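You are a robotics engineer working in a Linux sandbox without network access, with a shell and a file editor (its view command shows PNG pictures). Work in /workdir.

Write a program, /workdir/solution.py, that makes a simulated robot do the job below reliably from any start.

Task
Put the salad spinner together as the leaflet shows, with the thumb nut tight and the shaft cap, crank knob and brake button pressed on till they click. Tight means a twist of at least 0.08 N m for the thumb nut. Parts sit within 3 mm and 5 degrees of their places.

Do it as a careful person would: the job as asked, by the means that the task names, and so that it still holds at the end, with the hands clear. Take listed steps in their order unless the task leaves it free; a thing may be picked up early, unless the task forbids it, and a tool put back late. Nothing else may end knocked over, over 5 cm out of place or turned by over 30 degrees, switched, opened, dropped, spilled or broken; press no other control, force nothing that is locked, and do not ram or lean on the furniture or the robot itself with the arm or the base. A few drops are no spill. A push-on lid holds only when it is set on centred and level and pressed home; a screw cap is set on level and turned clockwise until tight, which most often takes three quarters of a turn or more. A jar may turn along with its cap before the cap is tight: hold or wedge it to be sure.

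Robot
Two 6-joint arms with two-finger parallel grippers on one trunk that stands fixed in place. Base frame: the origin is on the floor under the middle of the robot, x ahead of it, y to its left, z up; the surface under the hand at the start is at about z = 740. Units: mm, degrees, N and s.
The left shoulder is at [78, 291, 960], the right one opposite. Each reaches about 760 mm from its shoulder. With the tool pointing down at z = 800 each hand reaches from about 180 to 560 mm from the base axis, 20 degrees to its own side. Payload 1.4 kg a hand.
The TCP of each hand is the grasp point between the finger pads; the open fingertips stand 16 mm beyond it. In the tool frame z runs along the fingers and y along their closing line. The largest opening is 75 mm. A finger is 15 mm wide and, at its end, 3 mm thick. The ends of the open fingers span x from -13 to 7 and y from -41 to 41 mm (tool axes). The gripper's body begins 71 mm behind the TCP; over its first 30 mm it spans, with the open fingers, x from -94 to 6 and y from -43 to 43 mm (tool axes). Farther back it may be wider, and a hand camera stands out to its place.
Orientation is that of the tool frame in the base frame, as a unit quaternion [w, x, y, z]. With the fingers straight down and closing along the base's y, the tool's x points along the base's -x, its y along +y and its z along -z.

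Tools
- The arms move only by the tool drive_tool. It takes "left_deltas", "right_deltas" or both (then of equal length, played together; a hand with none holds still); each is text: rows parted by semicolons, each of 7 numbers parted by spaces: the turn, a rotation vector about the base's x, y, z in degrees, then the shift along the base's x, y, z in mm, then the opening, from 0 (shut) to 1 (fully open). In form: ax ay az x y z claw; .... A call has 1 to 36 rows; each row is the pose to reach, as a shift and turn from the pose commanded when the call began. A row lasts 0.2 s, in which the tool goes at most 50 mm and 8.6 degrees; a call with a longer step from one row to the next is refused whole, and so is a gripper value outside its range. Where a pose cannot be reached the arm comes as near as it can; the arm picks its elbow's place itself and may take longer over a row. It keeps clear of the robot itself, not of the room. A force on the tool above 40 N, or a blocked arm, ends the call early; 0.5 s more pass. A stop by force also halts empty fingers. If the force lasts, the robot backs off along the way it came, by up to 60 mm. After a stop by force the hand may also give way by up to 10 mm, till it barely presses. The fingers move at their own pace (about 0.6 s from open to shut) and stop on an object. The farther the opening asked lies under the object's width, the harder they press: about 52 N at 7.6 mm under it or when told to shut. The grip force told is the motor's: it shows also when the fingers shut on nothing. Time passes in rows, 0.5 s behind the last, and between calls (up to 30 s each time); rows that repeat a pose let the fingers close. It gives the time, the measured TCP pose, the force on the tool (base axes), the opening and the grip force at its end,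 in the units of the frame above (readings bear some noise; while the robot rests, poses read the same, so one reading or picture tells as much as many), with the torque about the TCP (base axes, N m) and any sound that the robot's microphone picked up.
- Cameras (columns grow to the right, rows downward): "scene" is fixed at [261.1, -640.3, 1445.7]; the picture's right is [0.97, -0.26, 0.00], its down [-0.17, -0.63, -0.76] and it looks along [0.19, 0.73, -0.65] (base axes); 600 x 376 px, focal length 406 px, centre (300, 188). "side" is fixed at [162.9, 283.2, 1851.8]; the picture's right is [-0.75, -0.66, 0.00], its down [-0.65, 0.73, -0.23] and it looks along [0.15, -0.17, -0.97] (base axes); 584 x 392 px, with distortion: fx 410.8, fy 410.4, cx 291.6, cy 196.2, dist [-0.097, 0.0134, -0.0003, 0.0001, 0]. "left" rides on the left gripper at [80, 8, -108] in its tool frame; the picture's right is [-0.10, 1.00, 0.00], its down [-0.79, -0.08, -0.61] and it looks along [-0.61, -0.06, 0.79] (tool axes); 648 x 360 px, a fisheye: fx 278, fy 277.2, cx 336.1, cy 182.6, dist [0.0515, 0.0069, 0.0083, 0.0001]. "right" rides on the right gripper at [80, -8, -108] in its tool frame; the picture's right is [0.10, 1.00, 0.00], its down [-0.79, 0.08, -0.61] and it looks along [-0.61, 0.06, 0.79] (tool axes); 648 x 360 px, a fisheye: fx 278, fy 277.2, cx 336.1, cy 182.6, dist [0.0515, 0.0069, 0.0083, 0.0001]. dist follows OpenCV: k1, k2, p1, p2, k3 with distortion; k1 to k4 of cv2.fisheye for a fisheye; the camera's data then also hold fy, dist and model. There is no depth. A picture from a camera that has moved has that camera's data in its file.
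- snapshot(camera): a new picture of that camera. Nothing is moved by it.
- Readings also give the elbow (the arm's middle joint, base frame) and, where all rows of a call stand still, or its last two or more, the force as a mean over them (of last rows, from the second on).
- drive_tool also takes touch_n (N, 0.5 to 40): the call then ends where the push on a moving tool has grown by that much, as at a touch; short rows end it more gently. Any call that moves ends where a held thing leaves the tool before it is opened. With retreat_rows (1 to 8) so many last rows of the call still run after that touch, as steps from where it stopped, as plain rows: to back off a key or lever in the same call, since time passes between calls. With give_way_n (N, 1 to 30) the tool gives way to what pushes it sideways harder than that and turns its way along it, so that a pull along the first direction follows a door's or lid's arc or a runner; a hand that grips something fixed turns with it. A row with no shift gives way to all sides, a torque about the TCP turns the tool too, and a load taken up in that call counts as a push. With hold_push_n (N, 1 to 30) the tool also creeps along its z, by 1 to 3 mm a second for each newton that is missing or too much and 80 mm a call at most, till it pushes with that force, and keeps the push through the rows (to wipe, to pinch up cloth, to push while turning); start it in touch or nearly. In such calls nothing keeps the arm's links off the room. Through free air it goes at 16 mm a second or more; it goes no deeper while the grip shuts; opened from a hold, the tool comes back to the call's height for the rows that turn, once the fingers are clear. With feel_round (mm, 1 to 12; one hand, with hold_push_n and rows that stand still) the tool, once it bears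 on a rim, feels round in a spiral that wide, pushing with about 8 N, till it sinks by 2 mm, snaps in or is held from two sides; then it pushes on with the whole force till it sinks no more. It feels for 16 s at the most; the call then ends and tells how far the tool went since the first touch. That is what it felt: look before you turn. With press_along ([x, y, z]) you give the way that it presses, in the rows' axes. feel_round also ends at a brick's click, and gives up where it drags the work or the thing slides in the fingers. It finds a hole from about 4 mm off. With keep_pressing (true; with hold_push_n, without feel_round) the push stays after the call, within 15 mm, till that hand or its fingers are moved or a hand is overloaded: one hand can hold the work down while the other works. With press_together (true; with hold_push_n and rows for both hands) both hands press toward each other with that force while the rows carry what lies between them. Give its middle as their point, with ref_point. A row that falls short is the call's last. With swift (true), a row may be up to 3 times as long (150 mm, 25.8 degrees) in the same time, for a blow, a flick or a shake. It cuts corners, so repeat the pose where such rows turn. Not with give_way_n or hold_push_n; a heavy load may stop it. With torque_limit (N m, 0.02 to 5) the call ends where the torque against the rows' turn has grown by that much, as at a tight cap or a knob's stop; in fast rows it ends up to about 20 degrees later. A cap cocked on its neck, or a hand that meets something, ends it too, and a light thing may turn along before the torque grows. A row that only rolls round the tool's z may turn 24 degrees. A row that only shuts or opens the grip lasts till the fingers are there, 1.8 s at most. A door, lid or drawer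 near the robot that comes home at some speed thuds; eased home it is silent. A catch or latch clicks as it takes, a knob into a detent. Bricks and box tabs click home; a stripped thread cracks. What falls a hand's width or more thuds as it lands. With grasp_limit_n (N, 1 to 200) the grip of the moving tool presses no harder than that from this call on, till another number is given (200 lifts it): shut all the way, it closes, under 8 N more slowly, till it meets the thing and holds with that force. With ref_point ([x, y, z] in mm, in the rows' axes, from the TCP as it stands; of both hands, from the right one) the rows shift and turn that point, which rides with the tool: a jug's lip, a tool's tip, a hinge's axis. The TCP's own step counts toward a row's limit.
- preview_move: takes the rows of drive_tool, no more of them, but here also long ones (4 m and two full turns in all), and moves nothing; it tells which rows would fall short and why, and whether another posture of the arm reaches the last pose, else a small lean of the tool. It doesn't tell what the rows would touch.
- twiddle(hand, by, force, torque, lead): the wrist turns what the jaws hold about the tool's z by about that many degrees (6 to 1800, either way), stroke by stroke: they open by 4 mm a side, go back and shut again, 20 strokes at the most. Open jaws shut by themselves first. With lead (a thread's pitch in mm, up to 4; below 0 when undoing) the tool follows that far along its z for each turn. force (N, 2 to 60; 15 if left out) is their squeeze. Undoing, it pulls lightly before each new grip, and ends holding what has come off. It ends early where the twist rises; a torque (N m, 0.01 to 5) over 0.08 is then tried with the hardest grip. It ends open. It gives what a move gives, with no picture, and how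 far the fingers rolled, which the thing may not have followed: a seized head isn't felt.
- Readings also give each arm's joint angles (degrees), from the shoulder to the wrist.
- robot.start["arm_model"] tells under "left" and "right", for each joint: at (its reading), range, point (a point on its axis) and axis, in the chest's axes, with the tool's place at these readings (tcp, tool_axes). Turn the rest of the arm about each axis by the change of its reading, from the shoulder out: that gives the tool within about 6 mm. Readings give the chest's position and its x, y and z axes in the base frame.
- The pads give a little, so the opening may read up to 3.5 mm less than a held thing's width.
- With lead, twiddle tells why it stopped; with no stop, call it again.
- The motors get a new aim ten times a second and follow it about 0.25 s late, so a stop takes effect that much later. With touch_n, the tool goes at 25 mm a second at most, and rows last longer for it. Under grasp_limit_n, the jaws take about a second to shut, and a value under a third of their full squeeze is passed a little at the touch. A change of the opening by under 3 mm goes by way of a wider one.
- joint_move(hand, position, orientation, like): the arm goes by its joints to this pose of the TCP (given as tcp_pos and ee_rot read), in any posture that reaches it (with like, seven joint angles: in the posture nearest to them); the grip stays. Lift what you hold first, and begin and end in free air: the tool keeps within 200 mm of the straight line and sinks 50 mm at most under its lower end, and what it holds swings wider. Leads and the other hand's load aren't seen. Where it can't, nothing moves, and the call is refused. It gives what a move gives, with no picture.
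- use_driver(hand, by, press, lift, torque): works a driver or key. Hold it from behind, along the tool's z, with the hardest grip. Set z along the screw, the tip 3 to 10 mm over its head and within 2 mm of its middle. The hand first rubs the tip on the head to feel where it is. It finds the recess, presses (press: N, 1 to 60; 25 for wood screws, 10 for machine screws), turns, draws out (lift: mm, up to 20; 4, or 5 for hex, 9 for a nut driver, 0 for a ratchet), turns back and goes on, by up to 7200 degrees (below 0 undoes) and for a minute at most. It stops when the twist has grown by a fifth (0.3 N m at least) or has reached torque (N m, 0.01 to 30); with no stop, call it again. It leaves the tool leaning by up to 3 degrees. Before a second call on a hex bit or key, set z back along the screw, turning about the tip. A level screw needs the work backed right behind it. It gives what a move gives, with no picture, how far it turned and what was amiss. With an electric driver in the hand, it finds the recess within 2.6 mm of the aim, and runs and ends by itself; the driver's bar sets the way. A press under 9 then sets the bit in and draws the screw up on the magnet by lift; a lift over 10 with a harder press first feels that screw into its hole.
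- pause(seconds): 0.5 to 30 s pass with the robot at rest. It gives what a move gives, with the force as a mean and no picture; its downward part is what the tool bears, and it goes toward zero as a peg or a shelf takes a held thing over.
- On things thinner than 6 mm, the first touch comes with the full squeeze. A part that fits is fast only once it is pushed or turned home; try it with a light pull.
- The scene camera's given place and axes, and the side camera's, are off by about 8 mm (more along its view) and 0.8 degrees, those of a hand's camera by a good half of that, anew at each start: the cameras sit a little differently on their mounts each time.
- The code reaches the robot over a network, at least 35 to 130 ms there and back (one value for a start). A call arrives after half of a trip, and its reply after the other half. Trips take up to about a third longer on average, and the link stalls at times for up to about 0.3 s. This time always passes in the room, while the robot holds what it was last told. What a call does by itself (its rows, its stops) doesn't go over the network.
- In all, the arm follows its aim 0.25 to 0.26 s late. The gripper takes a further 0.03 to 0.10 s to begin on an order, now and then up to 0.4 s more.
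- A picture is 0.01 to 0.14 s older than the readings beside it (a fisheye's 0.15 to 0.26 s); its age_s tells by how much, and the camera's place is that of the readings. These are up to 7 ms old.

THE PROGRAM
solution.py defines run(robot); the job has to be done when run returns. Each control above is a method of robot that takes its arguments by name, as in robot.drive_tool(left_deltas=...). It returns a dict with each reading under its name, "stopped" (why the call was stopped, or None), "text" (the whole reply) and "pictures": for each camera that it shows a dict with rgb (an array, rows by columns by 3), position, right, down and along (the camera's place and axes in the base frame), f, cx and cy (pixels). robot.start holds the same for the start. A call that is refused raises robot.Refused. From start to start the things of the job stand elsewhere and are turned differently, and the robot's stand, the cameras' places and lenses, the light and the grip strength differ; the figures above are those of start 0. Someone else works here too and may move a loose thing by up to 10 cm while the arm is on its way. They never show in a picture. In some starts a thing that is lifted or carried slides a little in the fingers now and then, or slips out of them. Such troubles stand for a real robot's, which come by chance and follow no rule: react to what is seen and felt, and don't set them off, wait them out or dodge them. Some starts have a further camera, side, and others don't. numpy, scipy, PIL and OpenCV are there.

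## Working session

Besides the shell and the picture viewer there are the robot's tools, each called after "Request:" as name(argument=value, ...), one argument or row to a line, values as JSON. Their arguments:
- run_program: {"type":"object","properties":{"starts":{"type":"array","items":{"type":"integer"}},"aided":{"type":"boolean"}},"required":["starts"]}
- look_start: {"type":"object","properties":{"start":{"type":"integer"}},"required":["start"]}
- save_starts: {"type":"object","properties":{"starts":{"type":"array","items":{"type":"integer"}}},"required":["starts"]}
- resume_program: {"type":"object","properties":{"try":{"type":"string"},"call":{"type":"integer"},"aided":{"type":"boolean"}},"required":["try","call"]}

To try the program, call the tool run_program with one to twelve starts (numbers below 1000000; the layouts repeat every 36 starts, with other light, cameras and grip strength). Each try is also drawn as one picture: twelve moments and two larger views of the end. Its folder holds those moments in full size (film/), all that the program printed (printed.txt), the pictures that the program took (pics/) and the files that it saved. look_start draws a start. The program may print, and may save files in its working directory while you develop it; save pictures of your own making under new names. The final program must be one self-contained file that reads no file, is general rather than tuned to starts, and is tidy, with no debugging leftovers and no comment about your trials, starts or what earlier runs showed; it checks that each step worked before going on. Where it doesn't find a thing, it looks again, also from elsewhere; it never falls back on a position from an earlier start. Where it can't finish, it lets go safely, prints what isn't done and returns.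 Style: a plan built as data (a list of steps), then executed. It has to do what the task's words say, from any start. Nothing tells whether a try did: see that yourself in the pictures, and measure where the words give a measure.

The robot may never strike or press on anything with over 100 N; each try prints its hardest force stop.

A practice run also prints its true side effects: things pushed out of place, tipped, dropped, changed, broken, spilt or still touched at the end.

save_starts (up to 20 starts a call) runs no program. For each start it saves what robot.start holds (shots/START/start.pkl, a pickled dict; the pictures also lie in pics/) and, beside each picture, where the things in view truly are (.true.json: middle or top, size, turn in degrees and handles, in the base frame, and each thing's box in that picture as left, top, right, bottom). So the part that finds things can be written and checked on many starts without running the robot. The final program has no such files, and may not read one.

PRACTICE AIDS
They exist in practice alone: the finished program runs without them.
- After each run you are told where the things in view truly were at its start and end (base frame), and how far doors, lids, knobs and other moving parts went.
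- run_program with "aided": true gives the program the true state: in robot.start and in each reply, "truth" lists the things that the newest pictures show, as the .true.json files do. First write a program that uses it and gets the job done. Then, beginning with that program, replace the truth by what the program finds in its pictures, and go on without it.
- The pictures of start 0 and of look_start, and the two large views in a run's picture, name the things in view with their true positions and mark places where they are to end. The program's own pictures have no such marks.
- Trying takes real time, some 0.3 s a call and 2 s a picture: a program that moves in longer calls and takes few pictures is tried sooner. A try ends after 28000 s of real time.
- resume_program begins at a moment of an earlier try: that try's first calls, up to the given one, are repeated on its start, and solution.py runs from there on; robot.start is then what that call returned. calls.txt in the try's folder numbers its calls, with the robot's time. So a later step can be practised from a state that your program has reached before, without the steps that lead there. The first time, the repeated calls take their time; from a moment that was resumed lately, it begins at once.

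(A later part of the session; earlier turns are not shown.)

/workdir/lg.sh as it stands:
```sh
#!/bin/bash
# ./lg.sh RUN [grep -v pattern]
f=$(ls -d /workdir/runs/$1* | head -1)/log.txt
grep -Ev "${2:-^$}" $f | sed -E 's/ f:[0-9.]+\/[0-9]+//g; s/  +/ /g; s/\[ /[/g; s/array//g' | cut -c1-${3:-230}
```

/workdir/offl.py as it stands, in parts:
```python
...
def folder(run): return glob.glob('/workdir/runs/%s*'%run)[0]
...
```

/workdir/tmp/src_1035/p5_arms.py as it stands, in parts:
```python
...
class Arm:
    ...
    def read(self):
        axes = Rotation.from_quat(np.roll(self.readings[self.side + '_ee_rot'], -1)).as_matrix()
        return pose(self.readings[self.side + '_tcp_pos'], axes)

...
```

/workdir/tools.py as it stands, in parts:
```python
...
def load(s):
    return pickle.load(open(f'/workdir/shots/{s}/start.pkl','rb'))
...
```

```bash
cd /workdir; ./lg.sh 040_start136 "watch|stroke|fingers|pin " 200 | sed -n '/does not go on/,/took knob/p' | cut -c1-190; ls runs/040_start136/p06[2-9]*.pkl | xargs -n1 basename | tr '\n' ' '; for s in 75 94 73 78 84; do echo "== $s"; grep -B4 -A2 -E "TROUBLE|REFUSED" runs/040_start$s/log.txt | grep -v -E "knob|wheel E.*pin|pin " | cut -c1-260 | head -50; done
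```

```text
[615 2492s] TROUBLE the knob does not go on
[627 2526s] update ['r'] lid:0.87/96 basket:0.27/9 wheel:0.69/86 gear:0.76/24 cap:0.68/40 nut:0.54/47
[630 2534s] update ['r'] lid:0.83/48 basket:0.82/48 board:0.87/38 wheel:0.56/72 gear:0.69/41 cap:0.71/40 nut:0.76/20
[630 2534s] search knob 1 [(0.55, ([513., 29., 850.])), (0.47, ([528., -1., 850.]))]
[633 2541s] update ['r'] lid:0.79/128 board:0.82/44 wheel:0.61/86 gear:0.81/26 cap:0.80/40 nut:0.60/47
[640 2560s] update ['l'] lid:0.83/91 board:0.86/33 wheel:0.63/61 gear:0.71/30 cap:0.67/40 nut:0.80/29
[640 2561s] search knob 3 [(0.57, ([532., 45., 850.])), (0.53, ([442., 93., 752.]))]
[643 2568s] update ['l'] lid:0.74/129 basket:0.41/12 board:0.75/13 wheel:0.64/89 gear:0.76/29 cap:0.84/40 nut:0.69/47
[645 2574s] update ['l'] lid:0.85/26 disc:0.00/9 basket:0.76/54 board:0.82/53
[645 2574s] search knob 3 [(0.51, ([516., 46., 850.])), (0.49, ([546., 25., 850.]))]
[647 2580s] update ['l'] lid:0.71/138 basket:0.81/40 board:0.75/11 wheel:0.68/68 gear:0.78/32 cap:0.83/37 nut:0.61/35
[650 2588s] update ['l'] lid:0.77/121 board:0.84/43 wheel:0.52/45 gear:0.64/21 cap:0.70/40 nut:0.79/41
[650 2588s] search knob 3 [(0.52, ([550., 32., 850.])), (0.51, ([526., 59., 850.]))]
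[653 2596s] update ['l'] lid:0.78/144 basket:0.65/16 board:0.74/9 wheel:0.68/74 gear:0.75/24 cap:0.86/40 nut:0.56/25
[653 2596s] search knob 3 [(0.52, ([525., 61., 850.])), (0.5, ([549., 34., 850.]))]
[656 2603s] update ['l'] lid:0.77/153 basket:0.79/39 board:0.83/50 wheel:0.52/50 gear:0.63/17 cap:0.75/27 nut:0.66/34
[656 2603s] search knob 3 [(0.52, ([527., 63., 850.])), (0.49, ([551., 36., 850.]))]
[656 2603s] search knob 2 [(0.58, ([526., 62., 850.])), (0.48, ([553., 38., 850.]))]
[656 2604s] choose knob 0.21 lead 0.03
[656 2604s] TROUBLE the knob was not found
[659 2611s] update ['l'] lid:0.74/89 board:0.73/28 wheel:0.61/62 gear:0.71/29 cap:0.68/40 nut:0.67/47
[667 2633s] update ['r'] lid:0.84/144 board:0.81/27 wheel:0.74/79 gear:0.67/25 cap:0.66/40 nut:0.63/47
[669 2639s] update ['r'] lid:0.74/155 basket:0.62/13 board:0.66/36 wheel:0.62/94 gear:0.75/30 cap:0.81/40 nut:0.64/47
[671 2643s] update ['r'] lid:0.82/44 disc:0.04/17 basket:0.75/40 board:0.74/40
[671 2643s] search knob 2 [(0.58, ([516., 44., 850.])), (0.54, ([567., 29., 850.]))]
[674 2651s] update ['r'] lid:0.66/150 basket:0.60/13 board:0.73/37 wheel:0.61/92 gear:0.79/29 cap:0.84/39 nut:0.61/47
[676 2657s] update ['r'] lid:0.86/44 disc:0.04/18 basket:0.79/42 board:0.76/45
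[676 2657s] search knob 3 [(0.59, ([516., 45., 850.])), (0.56, ([555., 24., 850.]))]
[679 2663s] update ['r'] lid:0.66/153 basket:0.59/13 board:0.76/37 wheel:0.61/92 gear:0.81/29 cap:0.84/40 nut:0.57/47
[681 2669s] update ['r'] lid:0.87/134 basket:0.68/42 board:0.86/50 wheel:0.71/77 gear:0.73/23 cap:0.66/32 nut:0.51/37
[681 2669s] search knob 3 [(0.58, ([556., -62., 850.])), (0.58, ([517., 46., 850.]))]
[681 2669s] search knob 2 [(0.57, ([555., -63., 850.])), (0.42, ([537., -48., 850.]))]
[681 2670s] choose knob 0.20 lead 0.06
[683 2675s] update ['r'] lid:0.72/151 basket:0.64/15 board:0.67/8 wheel:0.66/83 gear:0.75/29 cap:0.81/40 nut:0.61/47
[683 2676s] search knob 3 [(0.56, ([556., -62., 850.])), (0.53, ([520., 46., 850.]))]
[689 2691s] update ['l'] lid:0.78/136 basket:0.80/40 board:0.81/39 wheel:0.64/64 gear:0.74/26 cap:0.81/40 nut:0.64/47
[692 2699s] update ['l'] lid:0.80/39 disc:0.02/21 basket:0.80/51 board:0.80/41 wheel:0.43/54 gear:0.55/29 cap:0.74/32 nut:0.61/16
[692 2700s] choose knob 0.78 lead 0.36
[692 2700s] hole knob 2 1.34 axis [0. -0. 1.]
[692 2700s] located knob E[437.2 92.8 767.9] y0 t0.2 
[692 2700s] move knob right last cost 4.79 site (0, 0, 20) pick [46. 48. 88. 5. 89. -2.] pitch 37 goal [598. -51. 862.] [23. 53. 52. 38. 81. -14.] pitch 36 tilt 1 yaw -9
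[698 2718s] update ['r'] lid:0.28/7 disc:0.01/39 basket:0.85/58 board:0.80/41 wheel:0.43/33 gear:0.58/25 cap:0.78/28 nut:0.64/39 knob:0.74/39
[698 2718s] hole knob 3 1.76 axis [0. -0. 1.]
[700 2724s] settled [0.5 -0. -1.7] trim [-0.08 -0.03 -0.34 0.14 -0.12 0.03]
[703 2730s] took knob E[437.5 95.7 808.7] y0 t0.2 w 17.20
p0627_right.pkl p0630_right.pkl p0633_right.pkl p0640_left.pkl p0643_left.pkl p0645_left.pkl p0647_left.pkl p0650_left.pkl p0653_left.pkl p0656_left.pkl p0659_left.pkl p0667_right.pkl p0669_right.pkl p0671_right.pkl p0674_right.pkl p0676_right.pkl p0679_right.pkl p0681_right.pkl p0683_right.pkl p0689_left.pkl p0692_left.pkl p0698_right.pkl == 75
[119 360s]   turned over gear
[119 360s] located gear E[273.4 105.8 756.2] y-78 t91.8 
[119 362s] move gear left relay cost 33.88 site (0, 0, 7.5) pick [  62.   33.  126.   37.  111. -108.] pitch 26 goal [ 426. -163.  760.] [ 54.  54.  85.  -3. 102.   9.] pitch 47 tilt 28 yaw 40
[120 368s]   reply ["left hand out of reach, approached as far as the arm can: row 13 (row 13: the arm would meet the robot's body; short by 0.0 mm and 4.0 degrees)"]
[122 370s] REFUSED drive_tool row 1 steps farther than a row can; nothing moved
[122 370s] TROUBLE the robot refused a move: row 1 steps farther than a row can; nothing moved
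[122 372s] move gear left relay cost 45.73 site (0, 0, 7.5) pick [  63.   33.  127.   37.  111. -108.] pitch 26 goal [ 426. -163.  760.] [ 54.  54.  84.  -3. 102.   9.] pitch 47 tilt 28 yaw 40
[124 376s]   reply ["left hand out of reach, approached as far as the arm can: row 4 (row 4: the arm would meet the robot's body; short by 4.0 mm and 7.0 degrees)"]
[124 376s] TROUBLE the left arm did not get through
[124 378s] move gear left relay cost 45.75 site (0, 0, 7.5) pick [  62.   33.  126.   37.  111. -109.] pitch 26 goal [ 426. -163.  760.] [ 54.  54.  86.  -4. 102.  10.] pitch 47 tilt 28 yaw 40
[126 381s]   reply ["left hand out of reach, approached as far as the arm can: row 3 (row 3: the arm would meet the robot's body; short by 5.0 mm and 9.0 degrees)"]
[126 381s] TROUBLE the left arm did not get through
[126 382s] move gear right relay cost 83.82 site (0, 0, 7.5) pick [57. 64. 57. 60. 84. 45.] pitch 7 goal [323.  51. 768.] [ 60.  66.  51.  71.  98. -38.] pitch 10 tilt 88 yaw 6
[135 403s]   update ['r'] lid:0.75/18 basket:0.51/7 board:0.65/53 gear:0.63/54 f:0.81/31 f:0.74/31
== 94
[230 730s] move wheel left last cost 2.29 site (0, 0, 18) pick [ 35.  20. 132.  16.  90.   3.] pitch 16 goal [437. 117. 852.] [25. 33. 84. 51. 92.  9.] pitch 16 tilt 0 yaw -1
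[236 747s]   update ['l'] lid:0.60/62 disc:0.00/12 basket:0.75/39 board:0.85/43 wheel:0.68/113 f:0.67/31 f:0.62/31
[238 752s]   settled [-1.1 -0.1 -0.7] trim [-0.05 -0.13 -0.19  0.07 -0.08  0.04]
[240 757s] TROUBLE the hand does not get to the wheel
[240 757s] move wheel left last cost 7.78 site (0, 0, 18) pick [ 43.  24. 127.  33.  89. -93.] pitch 0 goal [437. 117. 852.] [ 31.  42.  71.  71.  89. -75.] pitch 0 tilt 0 yaw 14
[244 766s]   update ['l'] lid:0.82/19 board:0.78/31 wheel:0.71/122 f:0.54/31 f:0.71/31
--
[480 1784s] move button left relay cost 23.06 site (0, 0, 8.5) pick [ 41.  25. 134.  31.  92. -19.] pitch 7 goal [266.  67. 755.] [ 46.  35. 109.  39.  89.  -2.] pitch 0 tilt 8 yaw 12
[483 1797s]   update ['l'] lid:0.67/8 disc:0.00/8 basket:0.78/29 board:0.28/13 button:0.67/55 f:0.73/31 f:0.79/31
[483 1797s]   hole button 3 2.92 axis [-0.  0.  1.]
[485 1803s]   settled [-0.7  0.1 -0.7] trim [ 0.03 -0.01 -0.24  0.07 -0.06 -0.1 ]
[487 1808s] TROUBLE the hand does not get to the button
[487 1810s] move button left relay cost 26.62 site (0, 0, 8.5) pick [ 24.  31. 128.  38.  83.  23.] pitch 15 goal [266.  67. 755.] [47. 44. 96. 54. 90. -2.] pitch 10 tilt 5 yaw -48
[491 1821s]   update ['l'] board:0.82/54 button:0.68/55 f:0.64/31 f:0.82/31
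== 73
[164 520s] located cap E[540.9 -77.8 759.6] y-0 t0.3 
[164 520s] move cap left last cost 3.40 site (0, 0, 9.5) pick [38. 68. 53. 25. 95.  7.] pitch 37 goal [545. 112. 863.] [21. 36. 85. 25. 92.  5.] pitch 37 tilt 1 yaw 14
[170 540s]   search lid 1 [(0.0, array([ 277., -155.,  740.])), (0.0, array([ 277., -155.,  740.]))]
[170 540s]   update ['l'] board:0.07/11 f:0.70/31 f:0.80/31
[170 540s] TROUBLE the cap does not lie as it seemed
[173 546s]   update ['l'] board:0.87/26 f:0.82/31 f:0.82/31
[180 562s]   update ['r'] board:0.91/45 f:0.74/31 f:0.80/31
--
[529 1993s] move button right relay cost 5.92 site (0, 0, 9) pick [ 26.  67.  50.  34.  79. -18.] pitch 30 goal [398. -58. 755.] [ 35.  34. 111.  11.  89.  -2.] pitch 24 tilt 6 yaw -10
[533 2009s]   update ['r'] disc:0.04/10 basket:0.77/49 board:0.81/19 button:0.78/55 f:0.73/31 f:0.78/31
[533 2009s]   hole button 3 2.50 axis [-0.   -0.01  1.  ]
[534 2019s]   settled [ 0.3 -0.4 -0.7] trim [0. 0. 0. 0. 0. 0.]
[536 2028s] TROUBLE the hand does not get to the button
[536 2030s] move button right relay cost 7.74 site (0, 0, 7) pick [ 26.  67.  52.  33.  79. -18.] pitch 31 goal [399. -58. 755.] [ 35.  34. 111.  11.  89.  -2.] pitch 24 tilt 6 yaw -10
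[539 2038s]   update ['r'] disc:0.05/9 basket:0.78/49 board:0.81/20 button:0.75/55 f:0.70/31 f:0.73/31
[539 2038s]   hole button 3 2.46 axis [-0.01 -0.01  1.  ]
[543 2068s]   settled [-0.2 -0.5  1.7] trim [ 0.25  0.18 -0.06  0.48 -0.05  0.06]
[545 2077s] TROUBLE the hand does not get to the button
[545 2079s] move button right relay cost 18.66 site (0, 0, 9) pick [ 16.  80.  33.  57.  59. 107.] pitch 31 goal [400. -58. 756.] [24. 64. 60. 70. 73. 45.] pitch 20 tilt 10 yaw 66
[550 2095s]   update ['r'] lid:0.79/13 basket:0.43/19 board:0.84/25 button:0.86/42 f:0.82/31 f:0.85/31
== 78
[155 490s]   press 3 {}  off [2.  1.3 8.7] F [-0.3, -0.2, 3.0] w 27.90 
[156 508s]   press 3 {} turn off [23.2  8.  55.4] F [7.2, 2.8, 0.5] w 27.90 
[160 515s]   update ['r', 'l'] lid:0.85/287 disc:0.49/16 basket:0.70/18 board:0.82/42 f:0.71/31 f:0.45/9
[160 515s]   in hand gear E[660.4  15.5 879.4] y39 t14.2  miss [21.6  7.2 22.5] | disc E[640.2   8.8 850.5] y-68 t0.3 
[160 515s] TROUBLE the right arm does not reach
[171 544s]   update ['r'] lid:0.82/32 disc:0.03/8 basket:0.63/39 board:0.86/27 f:0.85/31 f:0.83/31
[173 550s]   update ['r'] board:0.82/21 f:0.86/31 f:0.83/31
== 84
[255 812s] move nut left relay cost 20.60 site (0, 0, 10.5) pick [ 67.  69.  55.  26.  55. -48.] pitch 45 goal [265. -61. 755.] [ 56.  30. 124.  -8.  78. -21.] pitch 37 tilt 8 yaw 44
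[261 832s]   update ['l'] board:0.03/16 nut:0.38/42 f:0.48/31 f:0.76/31
[261 832s]   hole nut 3 2.07 axis [-0.  0.  1.]
[263 837s]   settled [ 0.2 -0.1  1.4] trim [-0.11 -0.07 -0.79  0.57 -0.15 -0.28]
[265 841s] TROUBLE the hand does not get to the nut
[265 844s] move nut right relay cost 23.12 site (0, 0, 10.5) pick [ 19.  38. 128.  43.  96. -11.] pitch 30 goal [267. -61. 755.] [50. 51. 85. 62. 89. -0.] pitch 20 tilt 10 yaw 19
[274 865s]   update ['r'] board:0.68/21 nut:0.74/42 f:0.83/31 f:0.80/31
--
[471 1709s]   settled [ 0.2 -0.1 -1.5] trim [ 0.19 -0.09  0.56 -0.5   0.33  0.07]
[473 1714s]   update ['r', 'l'] lid:0.69/207 board:0.84/47 wheel:0.67/142 gear:0.65/43 cap:0.67/81 nut:0.62/94 f:0.73/31 f:0.59/26
[473 1714s] TROUBLE the seat is not where it was
[478 1738s]   watch 2 [365.8 168.4 965.5] [ 14. -14. 132.  18.  66. -26.]
[480 1742s]   update ['r', 'l'] lid:0.75/261 board:0.83/67 wheel:0.61/160 gear:0.74/45 cap:0.76/81 nut:0.50/86 f:0.73/31 f:0.62/31
[480 1743s] TROUBLE the seat is not where it was
[485 1764s]   watch 2 [427.1 201.6 965.8] [  3.   2. 115.  28.  51. -45.]
[487 1768s]   update ['r', 'l'] lid:0.73/192 board:0.85/47 wheel:0.64/119 cap:0.75/68 nut:0.63/94 gear:0.70/27 f:0.74/31 f:0.60/31
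--
[492 1788s]   settled [0.4 0.2 0.1] trim [ 0.03 -0.33  0.61 -0.63  0.03  0.19]
[494 1792s]   update ['r', 'l'] lid:0.71/206 board:0.81/47 wheel:0.61/144 gear:0.66/46 cap:0.69/80 nut:0.60/94 f:0.77/31 f:0.60/27
[494 1793s] TROUBLE the seat is not where it was
[499 1816s]   watch 2 [348.4 136.5 965.7] [ 28. -18. 136.  14.  88.  -6.]
[501 1821s]   update ['r', 'l'] lid:0.81/264 board:0.85/65 wheel:0.59/165 gear:0.69/45 cap:0.74/81 nut:0.59/85 f:0.67/31 f:0.62/31
[501 1821s] TROUBLE the seat is not where it was
[506 1846s]   watch 2 [427.2 202.2 966.3] [  3.   3. 115.  28.  51. -45.]
[508 1850s]   update ['r', 'l'] lid:0.74/188 board:0.86/47 wheel:0.64/119 cap:0.77/65 nut:0.60/94 gear:0.68/27 f:0.75/31 f:0.64/31
--
[523 1915s]   press 3 {}  off [ 3.   3.2 11.6] F [1.2, 0.9, 3.7] w 17.00 
[527 1929s]   update ['r', 'l'] lid:0.73/205 board:0.82/47 wheel:0.60/145 gear:0.70/46 cap:0.69/80 nut:0.60/94 f:0.78/31 f:0.60/27
[527 1929s] TROUBLE the seat is not where it was
[533 1959s]   watch 2 [348.6 133.4 965.4] [ 29. -17. 135.  14.  88.  -5.]
[535 1963s]   update ['r', 'l'] lid:0.81/263 board:0.81/66 wheel:0.60/163 gear:0.69/46 cap:0.72/81 nut:0.58/85 f:0.68/31 f:0.63/31
[535 1964s] TROUBLE the seat is not where it was
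[540 1986s]   watch 2 [396.5 187.6 965.6] [ 10.  -9. 128.  17.  67. -25.]
[542 1991s]   update ['r', 'l'] lid:0.77/206 board:0.81/40 wheel:0.59/117 gear:0.68/24 cap:0.68/77 nut:0.55/94 f:0.73/31 f:0.63/30
--
[573 2113s]   settled [-0.2 -0.3 -0.2] trim [-0.09  0.14 -0.59  0.25 -0.22 -0.05]
[575 2126s]   press 3 {}  off [ 3.2  3.5 12.2] F [3.1, 3.3, 4.0] w 17.00 
[588 2159s]   update ['r'] lid:0.75/76 wheel:0.74/77 gear:0.73/28 cap:0.78/40 nut:0.67/47 f:0.83/31 f:0.81/31
```

```bash
cd /workdir; sed -n '/checkpoint gear/,/checkpoint cap/p' runs/040_start78/log.txt | cut -c1-230 | grep -v update; cat > tmp/t31.py <<'E'
exec(open('/workdir/offl.py').read())
np.set_printoptions(precision=1,suppress=True,linewidth=220)
def dump(run,a,b,side):
    C=pickle.load(open(folder(run)+'/calls.pkl','rb'))
    for n,name,kw,r in C:
        if a<=n<=b and side+'_tcp_pos' in r:
            rows=kw.get(side+'_deltas','').split(';')
            print(n,name,r['time'],np.array(r[side+'_tcp_pos']),np.array(r[side+'_joint angles']),r[side+'_contact_force'],r[side+'_width'],len(rows),rows[-1],{k:np.round(v,2) for k,v in kw.items() if 'deltas' not in k and k not in('position','orientation','like','hand')},r.get('stopped'))
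if __name__=='__main__':
    dump('040_start78',152,160,'right')
    for run,n,side in (('040_start94',238,'left'),('040_start94',485,'left'),('040_start73',534,'right'),('040_start73',543,'right'),('040_start84',263,'left')):
        print(run); dump(run,n,n+2,side)
E
python3 tmp/t31.py
```

```text
[112 354s] == checkpoint gear call 112
[120 380s]   choose gear 0.77 lead 0.49
[120 380s] located gear E[507.7  57.1 758.8] y4 t0.1 
[120 381s] move gear right last cost 6.95 site (0, 0, 7.5) pick [ 44.  52.  89.  -8. 108.  16.] pitch 47 goal [640.   9. 851.] [29. 61. 48. 21. 91. -1.] pitch 47 tilt 0 yaw 14
[129 407s]   settled [ 0.2  0.5 -0.6] trim [-0.07 -0.13 -0.07 -0.09 -0.25 -0.16]
[131 412s]   fingers 0 27.90 tool [501.9  56.  769.5]
[132 415s] took gear E[509.9  58.9 792.6] y4 t0.6  w 27.90
[135 427s]   watch 2 [562.8 126.  961.4] [ 11.  33.  77.  31.  55. -35.]
[137 431s]   in hand gear E[639.9  10.2 909. ] y10 t1.9  miss [-0.4  1.  52. ] | disc E[640.2   9.  850.5] y-68 t0.3 
[143 450s]   settled [ 0.2 -0.5  1.5] trim [-0.1  -0.13 -0.73  0.49  0.02 -0.15]
[145 454s]   in hand gear E[641.    6.7 886.7] y5 t0.2  miss [ 0.9 -2.3 29.7] | disc E[640.1   9.  850.5] y-68 t0.3 
[151 472s]   settled [-0.3 -0.4 -0.8] trim [-0.09 -0.26 -0.38  0.22 -0.1  -0.03]
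[153 475s]   in hand gear E[639.8   8.7 884.5] y3 t0.4  miss [-0.3 -0.2 27.5] | disc E[640.1   9.  850.5] y-68 t0.3 
[155 490s]   press 3 {}  off [2.  1.3 8.7] F [-0.3, -0.2, 3.0] w 27.90 
[156 508s]   press 3 {} turn off [23.2  8.  55.4] F [7.2, 2.8, 0.5] w 27.90 
[160 515s]   in hand gear E[660.4  15.5 879.4] y39 t14.2  miss [21.6  7.2 22.5] | disc E[640.2   8.8 850.5] y-68 t0.3 
[160 515s] TROUBLE the right arm does not reach
[173 551s]   choose gear 0.80 lead 0.42
[173 551s] located gear E[ 476.  -380.7  759.3] y8 t0.1 
[173 552s] move gear right relay cost 19.00 site (0, 0, 7.5) pick [ -5.  31. 124. -10. 109.  25.] pitch 37 goal [468. 218. 756.] [53. 69. 55.  6. 91. -0.] pitch 47 tilt 10 yaw 97
[177 566s]   settled [0.7 0.2 1.3] trim [-0.09 -0.19 -0.35  0.24 -0.18 -0.03]
[179 569s]   fingers 0 27.90 tool [ 470.8 -377.1  769.9]
[180 570s] took gear E[ 478.4 -380.5  793.9] y8 t0.5  w 27.90
[195 615s]   choose gear 0.77 lead 0.36
[195 615s] located gear E[468.1 217.6 758.9] y-10 t0.0 
[195 615s] move gear right last cost 6.65 site (0, 0, 7.5) pick [53. 69. 54.  7. 93.  1.] pitch 47 goal [641.   9. 851.] [29. 61. 48. 21. 91. -1.] pitch 47 tilt 0 yaw -31
[204 642s]   settled [-0.4 -0.6 -0.8] trim [-0.01 -0.02 -0.24  0.03  0.04  0.01]
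[206 651s]   fingers 0 28.00 tool [464.  212.9 769.3]
[207 654s] took gear E[469.5 218.8 792.1] y-10 t0.3  w 28.00
[211 669s]   watch 2 [564.5 125.5 963.8] [ 11.  33.  76.  31.  54. -35.]
[213 674s]   in hand gear E[640.9   8.1 910.4] y-37 t1.5  miss [ 0.3 -0.6 53.3] | disc E[640.5   8.6 850.6] y-68 t0.3 
[217 686s]   settled [ 0.4 -0.3  0.3] trim [-0.03 -0.03 -0.9   0.41  0.01  0.04]
[219 690s]   in hand gear E[641.3   6.3 885.8] y-35 t1.0  miss [ 0.8 -2.4 28.7] | disc E[640.5   8.7 850.6] y-68 t0.3 
[220 694s]   settled [-0.3 -0.2 -0.7] trim [-0.03 -0.03 -0.9   0.41  0.01  0.04]
[222 698s]   in hand gear E[640.1   8.2 884.5] y-35 t1.0  miss [-0.5 -0.6 27.3] | disc E[640.5   8.7 850.6] y-68 t0.3 
[225 706s]   settled [-0.2 -0.4  0.5] trim [-0.02 -0.36 -0.33  0.18  0.07 -0.12]
[227 719s]   press 3 {}  off [ 1.4  1.5 -0.1] F [0.3, -0.5, 2.8] w 28.00 
[232 733s]   choose gear 0.66 lead 0.64
[232 733s] checked disc gear E[640.9   9.1 857.1] y-30 t0.3 
[232 733s] == checkpoint cap call 232
154 drive_tool 322.5 [635.4  16.8 901. ] [29.1 58.6  0.  47.6 22.6 90.6 -1. ] [-0.2, 0.6, -0.1] 27.9 2 -0.856 -0.361 0.384 0.026 -0.337 -5.709 0.000 {} None
155 drive_tool 326.1 [637.1  17.6 886.6] [29.1 58.7  0.  51.5 17.8 90.7 -1. ] [-0.3, -0.2, 3.0] 27.9 15 0.000 0.000 0.000 0.000 0.000 0.000 0.000 {'hold_push_n': np.int64(3), 'press_along': array([-0., -0., -1.])} None
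156 drive_tool 329.6 [657.6  19.1 932.2] [ 23.   59.8   0.   45.2  17.5  61.3 -31.2] [7.2, 2.8, 0.5] 27.9 14 -0.451 -15.741 34.684 23.483 1.211 101.877 0.000 {'hold_push_n': np.int64(3), 'press_along': array([-0., -0., -1.])} None
157 joint_move 330.4 [656.6  19.2 929.8] [ 23.1  59.9   0.   45.2  17.7  61.3 -31.2] [-2.7, -1.4, -1.0] 27.9 1  {} None
158 drive_tool 331.8 [656.6  19.1 899.1] [ 23.1  61.2   0.   49.4  12.8  61.4 -31.2] [2.3, 0.7, 0.6] 27.9 4 -0.430 0.870 -0.046 -1.738 -0.205 -34.136 0.000 {} None
040_start94
238 drive_tool 500.6 [294.  133.5 795.7] [ 34.9  16.9   0.  130.1  21.2  89.9   3.2] [0.3, 0.5, -0.3] 37.7 9 -0.215 -0.150 0.065 1.156 -0.855 1.221 0.507 {} None
239 drive_tool 501.8 [296.5 134.  787.5] [ 35.   18.1   0.  131.1  18.2  90.8   3.5] [-5.5, 0.6, 11.8] 37.4 3 0.021 -0.014 0.012 -0.025 0.353 -20.017 0.507 {} None
240 drive_tool 503.1 [298.6 132.2 810.6] [ 35.1  14.5   0.  129.   23.5  90.9   3.7] [-0.3, -0.1, -0.7] 37.9 4 -0.342 -1.727 0.407 5.609 -2.857 37.441 0.507 {} None
040_start94
485 drive_tool 1037.7 [215.1 193.3 781.5] [ 40.5  21.5   0.  133.6  36.   91.7 -19.5] [0.6, 0.0, 1.2] 39.3 9 -0.180 -0.081 -0.113 1.063 -1.173 0.396 0.520 {} None
486 drive_tool 1038.8 [216.1 192.7 770.9] [ 40.6  23.6   0.  134.   33.4  91.9 -19.3] [-0.6, 0.0, 10.6] 39.5 3 0.001 -0.011 0.022 -0.092 0.243 -19.658 0.520 {} None
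487 drive_tool 1040.2 [219.3 189.3 791.4] [ 40.7  20.    0.  132.2  38.4  91.9 -19.2] [-0.7, 0.3, -1.1] 39.7 4 -0.570 -0.885 0.075 4.594 -4.443 32.106 0.520 {} None
040_start73
534 drive_tool 1171.9 [578.2 -25.9 789.2] [ 26.2  65.1   0.   50.4  35.5  79.5 -17.7] [-0.4, -1.6, 0.8] 46.1 9 0.332 0.040 -0.149 -2.378 3.159 -1.061 0.613 {} None
535 drive_tool 1173.1 [585.2 -26.2 782. ] [ 26.   65.8   0.   51.4  32.3  79.8 -17.9] [-3.6, -4.4, 4.9] 45.9 3 -0.131 -0.165 0.358 0.016 -0.168 -18.947 0.613 {} None
536 drive_tool 1174.3 [585.2 -27.2 795.6] [ 26.   65.1   0.   49.3  35.4  80.1 -18. ] [0.7, 0.1, -0.8] 45.9 3 0.831 -2.560 -0.569 10.997 0.823 41.770 0.613 {} None
040_start73
543 drive_tool 1188.8 [577.2 -23.8 792.8] [ 26.3  64.4   0.   51.2  35.1  79.2 -17.8] [-0.1, -0.2, 1.3] 45.9 9 -0.279 0.278 0.145 -1.563 -0.204 -0.979 0.613 {} None
544 drive_tool 1190.0 [583.6 -25.4 783.1] [ 26.   65.2   0.   52.2  31.9  79.6 -17.6] [-1.2, -2.3, 3.8] 45.9 3 -0.006 -0.008 -0.013 -0.164 -0.216 -21.139 0.613 {} None
545 drive_tool 1191.2 [579.3 -25.7 799.6] [ 26.2  63.7   0.   51.1  35.4  79.7 -17.4] [-0.2, 0.7, 0.6] 46.3 3 0.933 -2.301 -0.691 9.769 0.049 46.015 0.613 {} None
040_start84
263 drive_tool 551.0 [ 220.6 -274.9  781.1] [ 67.6  66.    0.   54.8  28.6  54.4 -48. ] [-0.5, 1.2, 0.5] 37.1 10 -0.429 -0.156 -0.163 1.701 -1.827 4.538 0.493 {} None
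264 drive_tool 552.2 [ 219.9 -276.3  769.3] [ 67.7  67.4   0.   55.1  26.7  54.4 -48. ] [-3.5, 6.4, 2.2] 36.7 3 -0.008 -0.004 0.010 0.138 -0.065 -19.529 0.493 {} None
265 drive_tool 553.4 [ 221.4 -278.   793.8] [ 67.7  65.2   0.   53.9  29.8  54.3 -48.1] [0.6, -0.8, -0.8] 36.9 3 -1.653 -0.438 -0.464 0.740 -5.166 40.583 0.493 {} None
```

```bash
cd /workdir; cat src/p6*.py; sed -n '/^class Chain/,$p' src/p1*.py
```

```text
# ---------------------------------------------------------------- planning

PITCHES = np.array([-28, -20, -10, 0, 8, 16, 24, 31, 37, 42, 47, 51.])
FINGER_SKIN = {way: np.r_[shape.corners, shape.solids[0].edges[::2, 0], shape.solids[1].edges[:, 0]]
               for way, shape in FINGERS.items()}
PALM_SKIN = np.concatenate([solid.skin() for solid in PALM.solids])
HAND_BALLS = np.array([[0, 30, -15, 25], [0, -30, -15, 25], [-25, 40, -55, 40], [-25, -40, -55, 40],
                       [-44, 0, -100, 55], [40, 0, -115, 15], [86, 0, -116, 28]], float)
TRUNK = np.array([145., 0, 960])  # its front and its top
LINK_RADIUS = 45.
EYE = np.array([80., 0, -108])
RELEASE_ROOM, LEAST_GAP = 13., 4.5
STROKE_STEP, THREAD_CAUGHT, THREAD_PITCH = 7.5, 6.5, 1.
ONE_WAY = ('lid', 'wheel')


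class NoWay(Trouble):
    """Something stands in the way of every route."""


@dataclass(frozen=True)
class Site:
    """Where a part is gripped: a point, the width there, the squeeze, and the ways to close on it.

    Tip is where the point lies between the fingers, room how much wider they open, and brush how much
    nearer than usual they may come to other things.
    """
    point: tuple
    width: float
    force: float
    ways: tuple = tuple(range(0, 360, 15))
    cost: float = 0
    tip: tuple = (1.5, 0, 11.5)
    room: float = 20
    brush: float = 0

    def grasps(self, ways, pitches):
        return pose(self.point, tool_axes(ways, pitches)) @ pose(np.negative(self.tip))


ACROSS = (90, 270)
SITES = {
    'basket': [Site((0, 0, 42), 20, 40)], 'disc': [Site((0, 0, 18), 12, 40)],
    'lid': [Site((*HANDLE, 20), 16, 50, ACROSS), Site((HANDLE[0], 20, 21), 16, 50, ACROSS, 4),
            Site((HANDLE[0], -20, 21), 16, 50, ACROSS, 4), Site((*STUD, 20), 8, 50, ACROSS, 14),
            Site((*STUD, 20), 8, 50, tuple(range(0, 360, 30)), 30)],
    'wheel': [Site((0, 0, 18), 18, 35)], 'gear': [Site((0, 0, 7.5), 28.5, 20)], 'cap': [Site((0, 0, 9.5), 20, 40)],
    'nut': [Site((0, 0, 8.5), 24, 25)], 'button': [Site((0, 0, 9), 26, 40)],
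    'knob': [Site((0, 0, 20), 18, 40), Site((0, 0, 27), 18, 45, cost=6, brush=1.5)]}
# With the very fingertips, to get a small part out of a tight place.
PINCHES = {name: [replace(SITES[name][0], point=(0, 0, height), cost=14, tip=(ahead, 0, 12), room=13, brush=4)
                  for ahead in (-2.5, 3)]
           for name, height in (('gear', 7.5), ('cap', 10), ('nut', 10.5), ('button', 8.5), ('knob', 22))}
PINCHES['button'].append(replace(SITES['button'][0], point=(0, 0, 7)))  # where it lies on its top


@dataclass
class Move:
    """One way to take a part somewhere: grasp is the tool's pose on the part."""
    cost: float
    arm: Arm
    site: Site
    grasp: np.ndarray
    goal: np.ndarray


def balls(arm, joints):
    """Balls along the links and round the hand: centres and radii."""
    points, _, tool = arm.chain.links(joints + arm.world.belief[arm.side, 'zero'])
    base = arm.world.belief[arm.side, 'base']
    centres = [points[..., i:i + 1, :] * (1 - part) + points[..., i + 1:i + 2, :] * part
               for i, parts in ((1, (.5, .75, 1)), (2, (.25, .5, .75, 1)), (3, (1,))) for part in parts]
    return (np.concatenate(centres + [carry(tool, HAND_BALLS[:, :3])], -2) + base,
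            np.r_[[LINK_RADIUS] * len(centres), HAND_BALLS[:, 3]])


def trunk_gaps(arm, joints):
    """The gaps between the trunk and the forearm, the wrist and the hand, as the robot reckons them."""
    points, _, tool = arm.chain.links(joints)
    links = np.stack([.25 * points[..., 2, :] + .75 * points[..., 3, :], points[..., 3, :], points[..., 4, :]], -2)
    gaps = (np.concatenate([links, carry(tool, PALM.corners)], -2) - TRUNK)[..., ::2].max(-1)
    return gaps - np.r_[[LINK_RADIUS] * 3, np.zeros(len(PALM.corners))]


def strain(arm, joints):
    """How awkward postures are; infinite where they cannot be taken."""
    margin, (_, _, elbow, wrist, swing, roll) = arm.chain.margin(joints), np.moveaxis(joints, -1, 0)
    gap = trunk_gaps(arm, joints).min(-1)
    cost = (8 * ramp(-margin, -12, -2) ** 2 + ((swing - 90) / 45) ** 2 + (roll / 80) ** 2
            + 3 * ramp(-elbow, -50, -25) + 6 * ramp(elbow - np.minimum(wrist, 0), 135, 155) + 8 * ramp(-gap, -28, 0))
    folded = (elbow - np.minimum(wrist, 0) > 158) | (gap < 0)
    return np.where((margin > 2) & ~folded, cost, np.inf)


class Room:
    """What one arm has to keep clear of; ahead are postures that the other arm is going to take."""

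    def __init__(self, arm, other=None, without=(), ahead=()):
        self.arm, world, self.other = arm, arm.world, None
        self.frames = {name: world.frame(name) for name, body in world.bodies.items()
                       if body.carrier not in SIDES and name not in without}
        if other:
            centres, radii = balls(other, np.array([other.joints, *ahead]))
            self.other = centres.reshape(-1, 3), np.tile(radii, len(centres))
            if other.held:
                self.frames[other.held] = other.tool @ world.bodies[other.held].rest

    def gaps(self, points):
        flat = points.reshape(-1, 3)
        gaps = flat[:, 2] - 900 if not self.frames else np.full(len(flat), 90.)
        for name, frame in self.frames.items():
            near = np.flatnonzero(norm(flat - frame[:3, 3]) < SHAPES[name].extent + (1e3 if name == 'board' else 110))
            local = (flat[near] - frame[:3, 3]) @ frame[:3, :3]
            gaps[near] = np.minimum.reduce([gaps[near]] + [piece.gap(local) for piece in BULK[name]])
        return gaps.reshape(points.shape[:-1])

    def other_gaps(self, points):
        if self.other is None:
            return np.full(points.shape[:-1], 1e3)
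        return (norm(points[..., None, :] - self.other[0]) - self.other[1]).min(-1)

    def clearances(self, tools, joints, opening, load=np.zeros((0, 3)), brush=0):
        """For each pose, the gaps round the hand, its load and the links; fingertips count 4 mm thinner."""
        hand = np.concatenate([skin + Y * way * opening / 2 for way, skin in FINGER_SKIN.items()] + [PALM_SKIN])
        centres, radii = balls(self.arm, joints)
        links = radii == LINK_RADIUS
        leeway = 4 * (hand[:, 2] > 8) + brush * (hand[:, 2] > -20)
        return np.concatenate([self.gaps(carry(tools, hand)) + leeway, self.gaps(carry(tools, load)),
                               self.gaps(centres[..., links, :]) - LINK_RADIUS,
                               self.other_gaps(centres) - radii - 20, trunk_gaps(self.arm, joints) + 25], -1)

    def crowding(self, tools, opening, lifts, brush, least=LEAST_GAP):
        """A cost for standing close to things, at poses and above them; infinite where the hand would touch."""
        cost = np.zeros(len(tools))
        for lift in lifts:
            live = np.flatnonzero(np.isfinite(cost))
            if len(live):
                raised = shifted(tools[live], Z * lift)
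                joints = self.arm.joints_for(raised, rough=True)
                gaps = self.clearances(raised, joints, opening, brush=brush)
                cost[live] += np.where((gaps.min(1) > least) & (self.arm.chain.margin(joints) > 1),
                                       (np.maximum(least + 9 - gaps, 0) ** 2).sum(1) / 400, np.inf)
        return cost

    def climb(self, tool, level):
        """Joint angles from a pose up to a level, drawn in where the arm would not reach straight up."""
        inward = -unit((tool[:3, 3] - self.arm.chain.base) * [1, 1, 0])
        changes = grid(range(0, 100, 8), range(0, 25, 6))
        changes = changes[np.argsort(changes @ [1, 2.5])]
        path = [self.arm.joints_for(tool)]
        for lift in np.linspace(0, level - tool[2, 3], max(0, math.ceil((level - tool[2, 3]) / 28)) + 1)[1:]:
            options = pose(tool[:3, 3] + Z * lift + np.outer(changes[:, 0], inward),
                           about(np.cross(Z, inward), changes[:, 1]) @ tool[:3, :3])
            joints = self.arm.joints_for(options)
            reached = self.arm.chain.margin(joints) > 1
            if reached.any():
                path.append(joints[reached.argmax()])
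        return path

    def way_over(self, goal, opening, load, out=0 * Z, back=0 * Z):
        """The room to spare and the joint path to a pose: up, across and down, as low as leaves room.

        Out and back are steps aside at its ends.
        """
        start, ways = self.arm.tool, []
        for level in range(int(min(start[2, 3], goal[2, 3])), 1060, 30):
            path = [*[self.arm.joints] * bool(out.any()), *self.climb(shifted(start, out), level),
                    *self.climb(shifted(goal, back), level)[::-1], *[self.arm.joints_for(goal)] * bool(back.any())]
            joints = np.concatenate([np.linspace(a, b, 2 + int(abs(b - a).max() / 1.5)) for a, b in zip(path, path[1:])])
            tools = self.arm.tool_at(joints)
            gaps = self.clearances(tools, joints, opening, load).min(1)
            gone = np.r_[0, np.cumsum(norm(np.diff(carry(tools, HAND_BALLS[:, :3]), axis=0)).max(1))]
            wanted = np.minimum.reduce([np.full(len(gaps), 25.)] + [
                gap - 2 + .3 * np.maximum(way - 25, 0) for gap, way in ((gaps[0], gone), (gaps[-1], gone[-1] - gone))])
            if (gaps >= wanted).all():
                return np.inf, path[1:]
            ways.append(((gaps - np.minimum(wanted, 10)).min(), path[1:]))
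        return max(ways, key=lambda way: way[0])

    def route(self, goal, opening, load):
        """A joint path to a pose, if need be round something that overhangs one of its ends."""
        for steps in ([{}], *([{end: step} for step in ring(24, 8)] for end in ('out', 'back'))):
            spare, path = max((self.way_over(goal, opening, load, **step) for step in steps), key=lambda way: way[0])
            if spare > -3:
                return path
        raise NoWay(f'no free way for the {self.arm.side} arm')

    def view(self, point, distance, elevation, earlier, along=0 * Z):
        """The cost and the pose of the best look at a point, from another side than the earlier eyes."""
        ways, pitches, rolls, lengths, aside = grid(
            range(-90, 91, 15), range(-10, 51, 10), (0, -80, 80) if elevation > 60 else [0],
            distance + np.array([0, 40, 90]), (-.8, -.4, 0, .4, .8)).T
        lines = unit(Z - .4 * X + np.outer(aside, Y)) * lengths[:, None]
        tools = pose(point, tool_axes(ways + self.arm.outward(point), pitches) @ about(Z, rolls)) @ pose(-EYE - lines)
        joints, eyes = self.arm.joints_for(tools, rough=True), carry(tools, [EYE])[:, 0]
        cost = (strain(self.arm, joints) + ((90 - tilt_of(unit(eyes - point)) - elevation) / 13) ** 2
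                + (lengths - distance) / 20 + 3 * aside ** 2 - 12 * abs(unit(eyes - point) @ (along * [1, 1, 0])))
        for eye in earlier:
            cost += 10 * ramp(unit(eyes - point) @ unit(eye - point), .55, 1)
        centres, radii = balls(self.arm, joints)
        cost[(self.other_gaps(centres) - radii).min(1) < 45] = np.inf
        best = np.argsort(cost)[:90]
        lines = point + unit(eyes[best] - point)[:, None] * np.arange(30, 170, 7.)[:, None]
        hidden = np.minimum(self.gaps(lines), self.other_gaps(lines) + 10).min(1)
        cost = cost[best] + self.crowding(tools[best], FULL_OPENING, [0], 0, 20) + 12 * ramp(-hidden, -10, 0)
        return cost.min(), tools[best[cost.argmin()]]

    def strokes(self, frame, site):
        """The best sweep of the hand round a part, clockwise: its cost and its grasps."""
        ways, sweeps = np.arange(135, -136, -STROKE_STEP) + self.arm.outward(frame[:3, 3]), [(np.inf, None)]
        for pitch in PITCHES[PITCHES >= 0]:
            tools = shifted(site.grasps(ways, pitch), frame[:3, 3])
            joints = self.arm.joints_for(tools)
            cost, stretch = strain(self.arm, joints) + pitch / 15, 6 * ramp(-joints[:, 2], -50, -25)
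            able = np.flatnonzero(np.isfinite(cost))
            cost[able] += self.crowding(tools[able], site.width + site.room, (0, THREAD_CAUGHT), site.brush)
            for first, last in combinations(range(len(ways)), 2):
                some, span = slice(first, last + 1), (last - first) * STROKE_STEP
                if 30 <= span <= 195:
                    sweeps.append((cost[some].mean() + stretch[some].max() + 2e3 / span, tools[some]))
        cost, tools = min(sweeps, key=lambda sweep: sweep[0])
        return cost, None if tools is None else shifted(tools, -frame[:3, 3])

    def grasps(self, name, frame, site, flips):
        """The grasps on a part at a pose that this arm can take: costs, grasps and their pitches."""
        ways, pitches = grid(site.ways, np.arange(-180, 180, 7.5) if flips else PITCHES).T
        grasps = site.grasps(ways, pitches)
        tools = frame @ grasps
        slant = tilt_of(-tools[:, :3, 2])
        cost = strain(self.arm, self.arm.joints_for(tools, rough=True)) + (tools[:, 2, 1] / .15) ** 2
        able = np.flatnonzero(np.isfinite(cost) & (slant < 53) & (abs(tools[:, 2, 1]) < .45))
        self.frames[name] = frame
        cost = cost[able] + self.crowding(tools[able], site.width + site.room, (0, 14, 34), site.brush)
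        del self.frames[name]
        order = np.argsort(cost)[:np.isfinite(cost).sum()]
        if name not in ONE_WAY:
            order = order[np.unique(pitches[able][order], return_index=True)[1]]
        return cost[order], grasps[able][order], pitches[able][order]

    def best(self, site, cost, grasps, goals, lifts, least=LEAST_GAP):
        """The cheapest of the pairs of a grasp and a goal that leaves room for the hand."""
        tools = goals @ grasps
        cost = cost + strain(self.arm, self.arm.joints_for(tools, rough=True))
        order = np.argsort(cost)[:np.isfinite(cost).sum()]
        for some in np.array_split(order[:600], max(1, len(order[:600]) // 60)):
            total = cost[some] + self.crowding(tools[some], site.width + RELEASE_ROOM, lifts, site.brush, least)
            if np.isfinite(total).any():
                pick = some[total.argmin()]
                return Move(total.min(), self.arm, site, grasps[pick], goals[pick])
        return None


def cheapest(moves):
    return min((move for move in moves if move), key=lambda move: move.cost, default=None)


class Planner:
    """Chooses the arm, the grasp and, where one move will not do, a place to set the part down."""

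    def __init__(self, arms, name, tried):
        self.name, self.tried, self.world = name, tried, arms[0].world
        self.rooms = [Room(arm, without=[name]) for arm in arms]

    def holds(self, frame, flips=False):
        for room, site in product(self.rooms, SITES[self.name] + (PINCHES[self.name] if flips else [])):
            cost, grasps, pitches = room.grasps(self.name, frame, site, flips)
            for move in self.tried:
                if move.arm is room.arm and move.site == site:
                    cost = cost + 2 + 16 * ramp((grasps[:, :3, :3] * move.grasp[:3, :3]).sum((1, 2)), 2.55, 2.95)
            if len(cost):
                yield room, site, cost + site.cost, grasps, pitches

    def direct(self, frame, goals, costs, lift):
        moves = []
        for room, site, cost, grasps, pitches in self.holds(frame):
            cost = cost + ((pitches - 8) / 22) ** 2
            one, other = grid(range(len(cost)), range(len(goals))).astype(int).T
            moves.append(room.best(site, cost[one] + costs[other], grasps[one], goals[other], (0, lift)))
        return cheapest(moves)

    def free_spots(self, frame, count):
        """Well spread places on the board with room for the part and a hand."""
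        room, radius = self.rooms[0], SHAPES[self.name].radius
        low, high = np.array([BOARD_FRONT, -BOARD_SIDE]) + radius + 22, np.array([BOARD_BACK, BOARD_SIDE]) - radius - 22
        spots = carry(room.frames['board'], grid(*(np.arange(a, b, 15) for a, b in zip(low, high)), [0]))
        space = np.min([norm((spots - other[:3, 3])[:, :2]) - SHAPES[name].radius
                        for name, other in room.frames.items() if name != 'board'], axis=0) - radius
        stretch = norm(spots[:, :2] - [[[60, 300]], [[60, -300]]])
        cost = np.where(space > 15, 6 * ramp(-space, -70, -15) + norm(spots - frame[:3, 3]) / 250
                        + (abs(stretch - 420) / 80).min(0) + ramp(stretch.max(0), 500, 650), np.inf)
        chosen = []
        while len(chosen) < count and np.isfinite(cost.min()):
            chosen.append((cost.min(), spots[cost.argmin()]))
            cost[norm(spots - chosen[-1][1]) < 65] = np.inf
        return chosen

    def set_down(self, holds, spot):
        """The best move to a spot: the part comes to stand there, or else to lie on its side."""
        moves, shape = [], SHAPES[self.name]
        steady = {'knob': 14, 'wheel': 12}.get(self.name, 33 if self.name in TUMBLING else 5)
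        for room, site, cost, grasps, pitches in holds:
            one, pitch, way = grid(range(len(cost)), PITCHES, range(-105, 106, 15)).T
            one = one.astype(int)
            tilt = abs(wrapped(pitch - pitches[one]))
            price = cost[one] + ((pitch - 8) / 25) ** 2 + np.where(
                tilt <= steady, 6 * (tilt / steady) ** 2, 40 + ((tilt - 90) / 7) ** 2)
            keep = (tilt <= steady) | ((abs(tilt - 90) < 19) & (self.name in TUMBLING))
            axes = tool_axes(way[keep] + room.arm.outward(spot), pitch[keep]) @ np.swapaxes(
                grasps[one[keep], :3, :3], 1, 2)
            places = spot - axes[:, :, 2] * [1, 1, 0] * shape.height / 2
            places[:, 2] -= (axes[:, 2] @ SKIN[self.name].T).min(1) - 1.5
            moves.append(room.best(site, price[keep], grasps[one[keep]], pose(places, axes), (0, 30)))
        return cheapest(moves)

    def by_way_of(self, frame, goals, costs, lift):
        """The best first move, where the part has to be set down and taken anew."""
        holds, moves = list(self.holds(frame, self.name in TUMBLING)), []
        for cost, spot in self.free_spots(frame, 7):
            move = self.set_down(holds, spot)
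            if move:
                axes = move.goal[:3, :3]
                onward = None
                if tilt_of(axes[:, 2]) < 45:
                    onward = self.direct(pose(spot, between(axes[:, 2], Z) @ axes), goals, costs, lift)
                move.cost += cost + (onward.cost if onward else 40)
                moves.append(move)
        return cheapest(moves)


class Chain:
    """An arm's kinematics: a base joint, three parallel joints and a two-joint wrist."""
    USED = [0, 1, 3, 4, 5, 6]
    REST = np.array([0., 0, 90, 90, 90, 0])
    IDEAL = np.array([Z, Y, Y, Y, X, Z])

    def __init__(self, model, chest):
        self.limits = np.array(model['range'], float)[self.USED] + [5, -5]
        at = np.array(model['at'])[self.USED]
        moved, points, axes = np.eye(4), [], []
        for joint, change in zip(self.USED, self.REST - at):
            point, axis = np.add(model['point'][joint], chest), unit(np.array(model['axis'][joint]))
            points.append(carry(moved, point))
            axes.append(moved[:3, :3] @ axis)
            moved = moved @ spun(np.eye(4), point, about(axis, change))
        self.signs = np.sign((np.array(axes) * self.IDEAL).sum(1))
        self.points = np.array(points)
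        self.points[:, 1] = self.points[0, 1]
        self.points[4:, 0], self.points[4:, 2] = points[5][0], points[4][2]
        self.home = pose(carry(moved, np.add(model['tcp'], chest)), tool_axes(0, 0))
        self.base = self.points[0] * [1, 1, 0]

    def links(self, joints):
        """A point on each joint's axis, the axes and the tool's pose."""
        points, axes, moved = [], [], np.eye(4)
        for i, (point, axis) in enumerate(zip(self.points, self.IDEAL * self.signs[:, None])):
            rotation = about(axis, joints[..., i] - self.REST[i])
            moved = moved @ pose(point - rotation @ point, rotation)
            points.append(moved[..., :3, :3] @ point + moved[..., :3, 3])
            axes.append(moved[..., :3, :3] @ axis)
        return np.stack(points, -2), np.stack(axes, -2), moved @ self.home

    def tool(self, joints):
        return self.links(joints)[2]

    def twists(self, joints):
        """The tool's twist for a degree of each joint."""
        points, axes, _ = self.links(joints)
        return np.c_[np.cross(points, axes), axes].T * math.radians(1)

    def joints(self, tool):
        """Joint angles for tool poses; out of reach, the elbow comes out as zero or less."""
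        moved = tool @ inverse(self.home)
        centre = moved[..., :3, :3] @ self.points[5] + moved[..., :3, 3] - self.base
        swing = heading(centre)
        wrist = about(Z, -swing) @ moved[..., :3, :3]
        pitch = np.arctan2(wrist[..., 0, 2], wrist[..., 2, 2])
        flat = (self.points - self.base) @ [1j, 0, 1]
        upper, fore = flat[2] - flat[1], flat[3] - flat[2]
        goal = (1j * norm(centre[..., :2]) + centre[..., 2]
                - (flat[5] - flat[3]) * np.exp(1j * pitch) - flat[1])
        cosine = (abs(goal) ** 2 - abs(upper) ** 2 - abs(fore) ** 2) / (2 * abs(upper * fore))
        elbow = np.arccos(np.clip(cosine, -1, 1)) - np.angle(fore / upper)
        shoulder = np.angle(goal / (upper + fore * np.exp(1j * elbow)))
        angles = np.degrees([np.radians(swing), shoulder, elbow, pitch - shoulder - elbow,
                             np.arcsin(np.clip(-wrist[..., 1, 2], -1, 1)),
                             np.arctan2(wrist[..., 1, 0], wrist[..., 1, 1])])
        result = np.moveaxis(angles, 0, -1) * self.signs + self.REST
        result[..., 2] = np.where(cosine < 1, result[..., 2], -1)
        return result

    def margin(self, joints):
        """Degrees left to the nearest joint limit or to a stretched elbow."""
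        room = np.minimum(joints - self.limits[:, 0], self.limits[:, 1] - joints).min(-1)
        return np.minimum(room, joints[..., 2] - 22)

    def weight_torques(self, joints):
        points, axes, tool = self.links(joints)
        masses = [(1, 1.4, points[..., 1:3, :].mean(-2, keepdims=True)), (3, .5, points[..., 4:5, :]),
                  (2, 1., points[..., 2:4, :].mean(-2, keepdims=True)), (5, .9, carry(tool, [[-30, 0, -95]]))]
        return sum((np.arange(6) <= last) * mass * -9.81e-3 * np.cross(axes, centre - points)[..., 2]
                   for last, mass, centre in masses)
```

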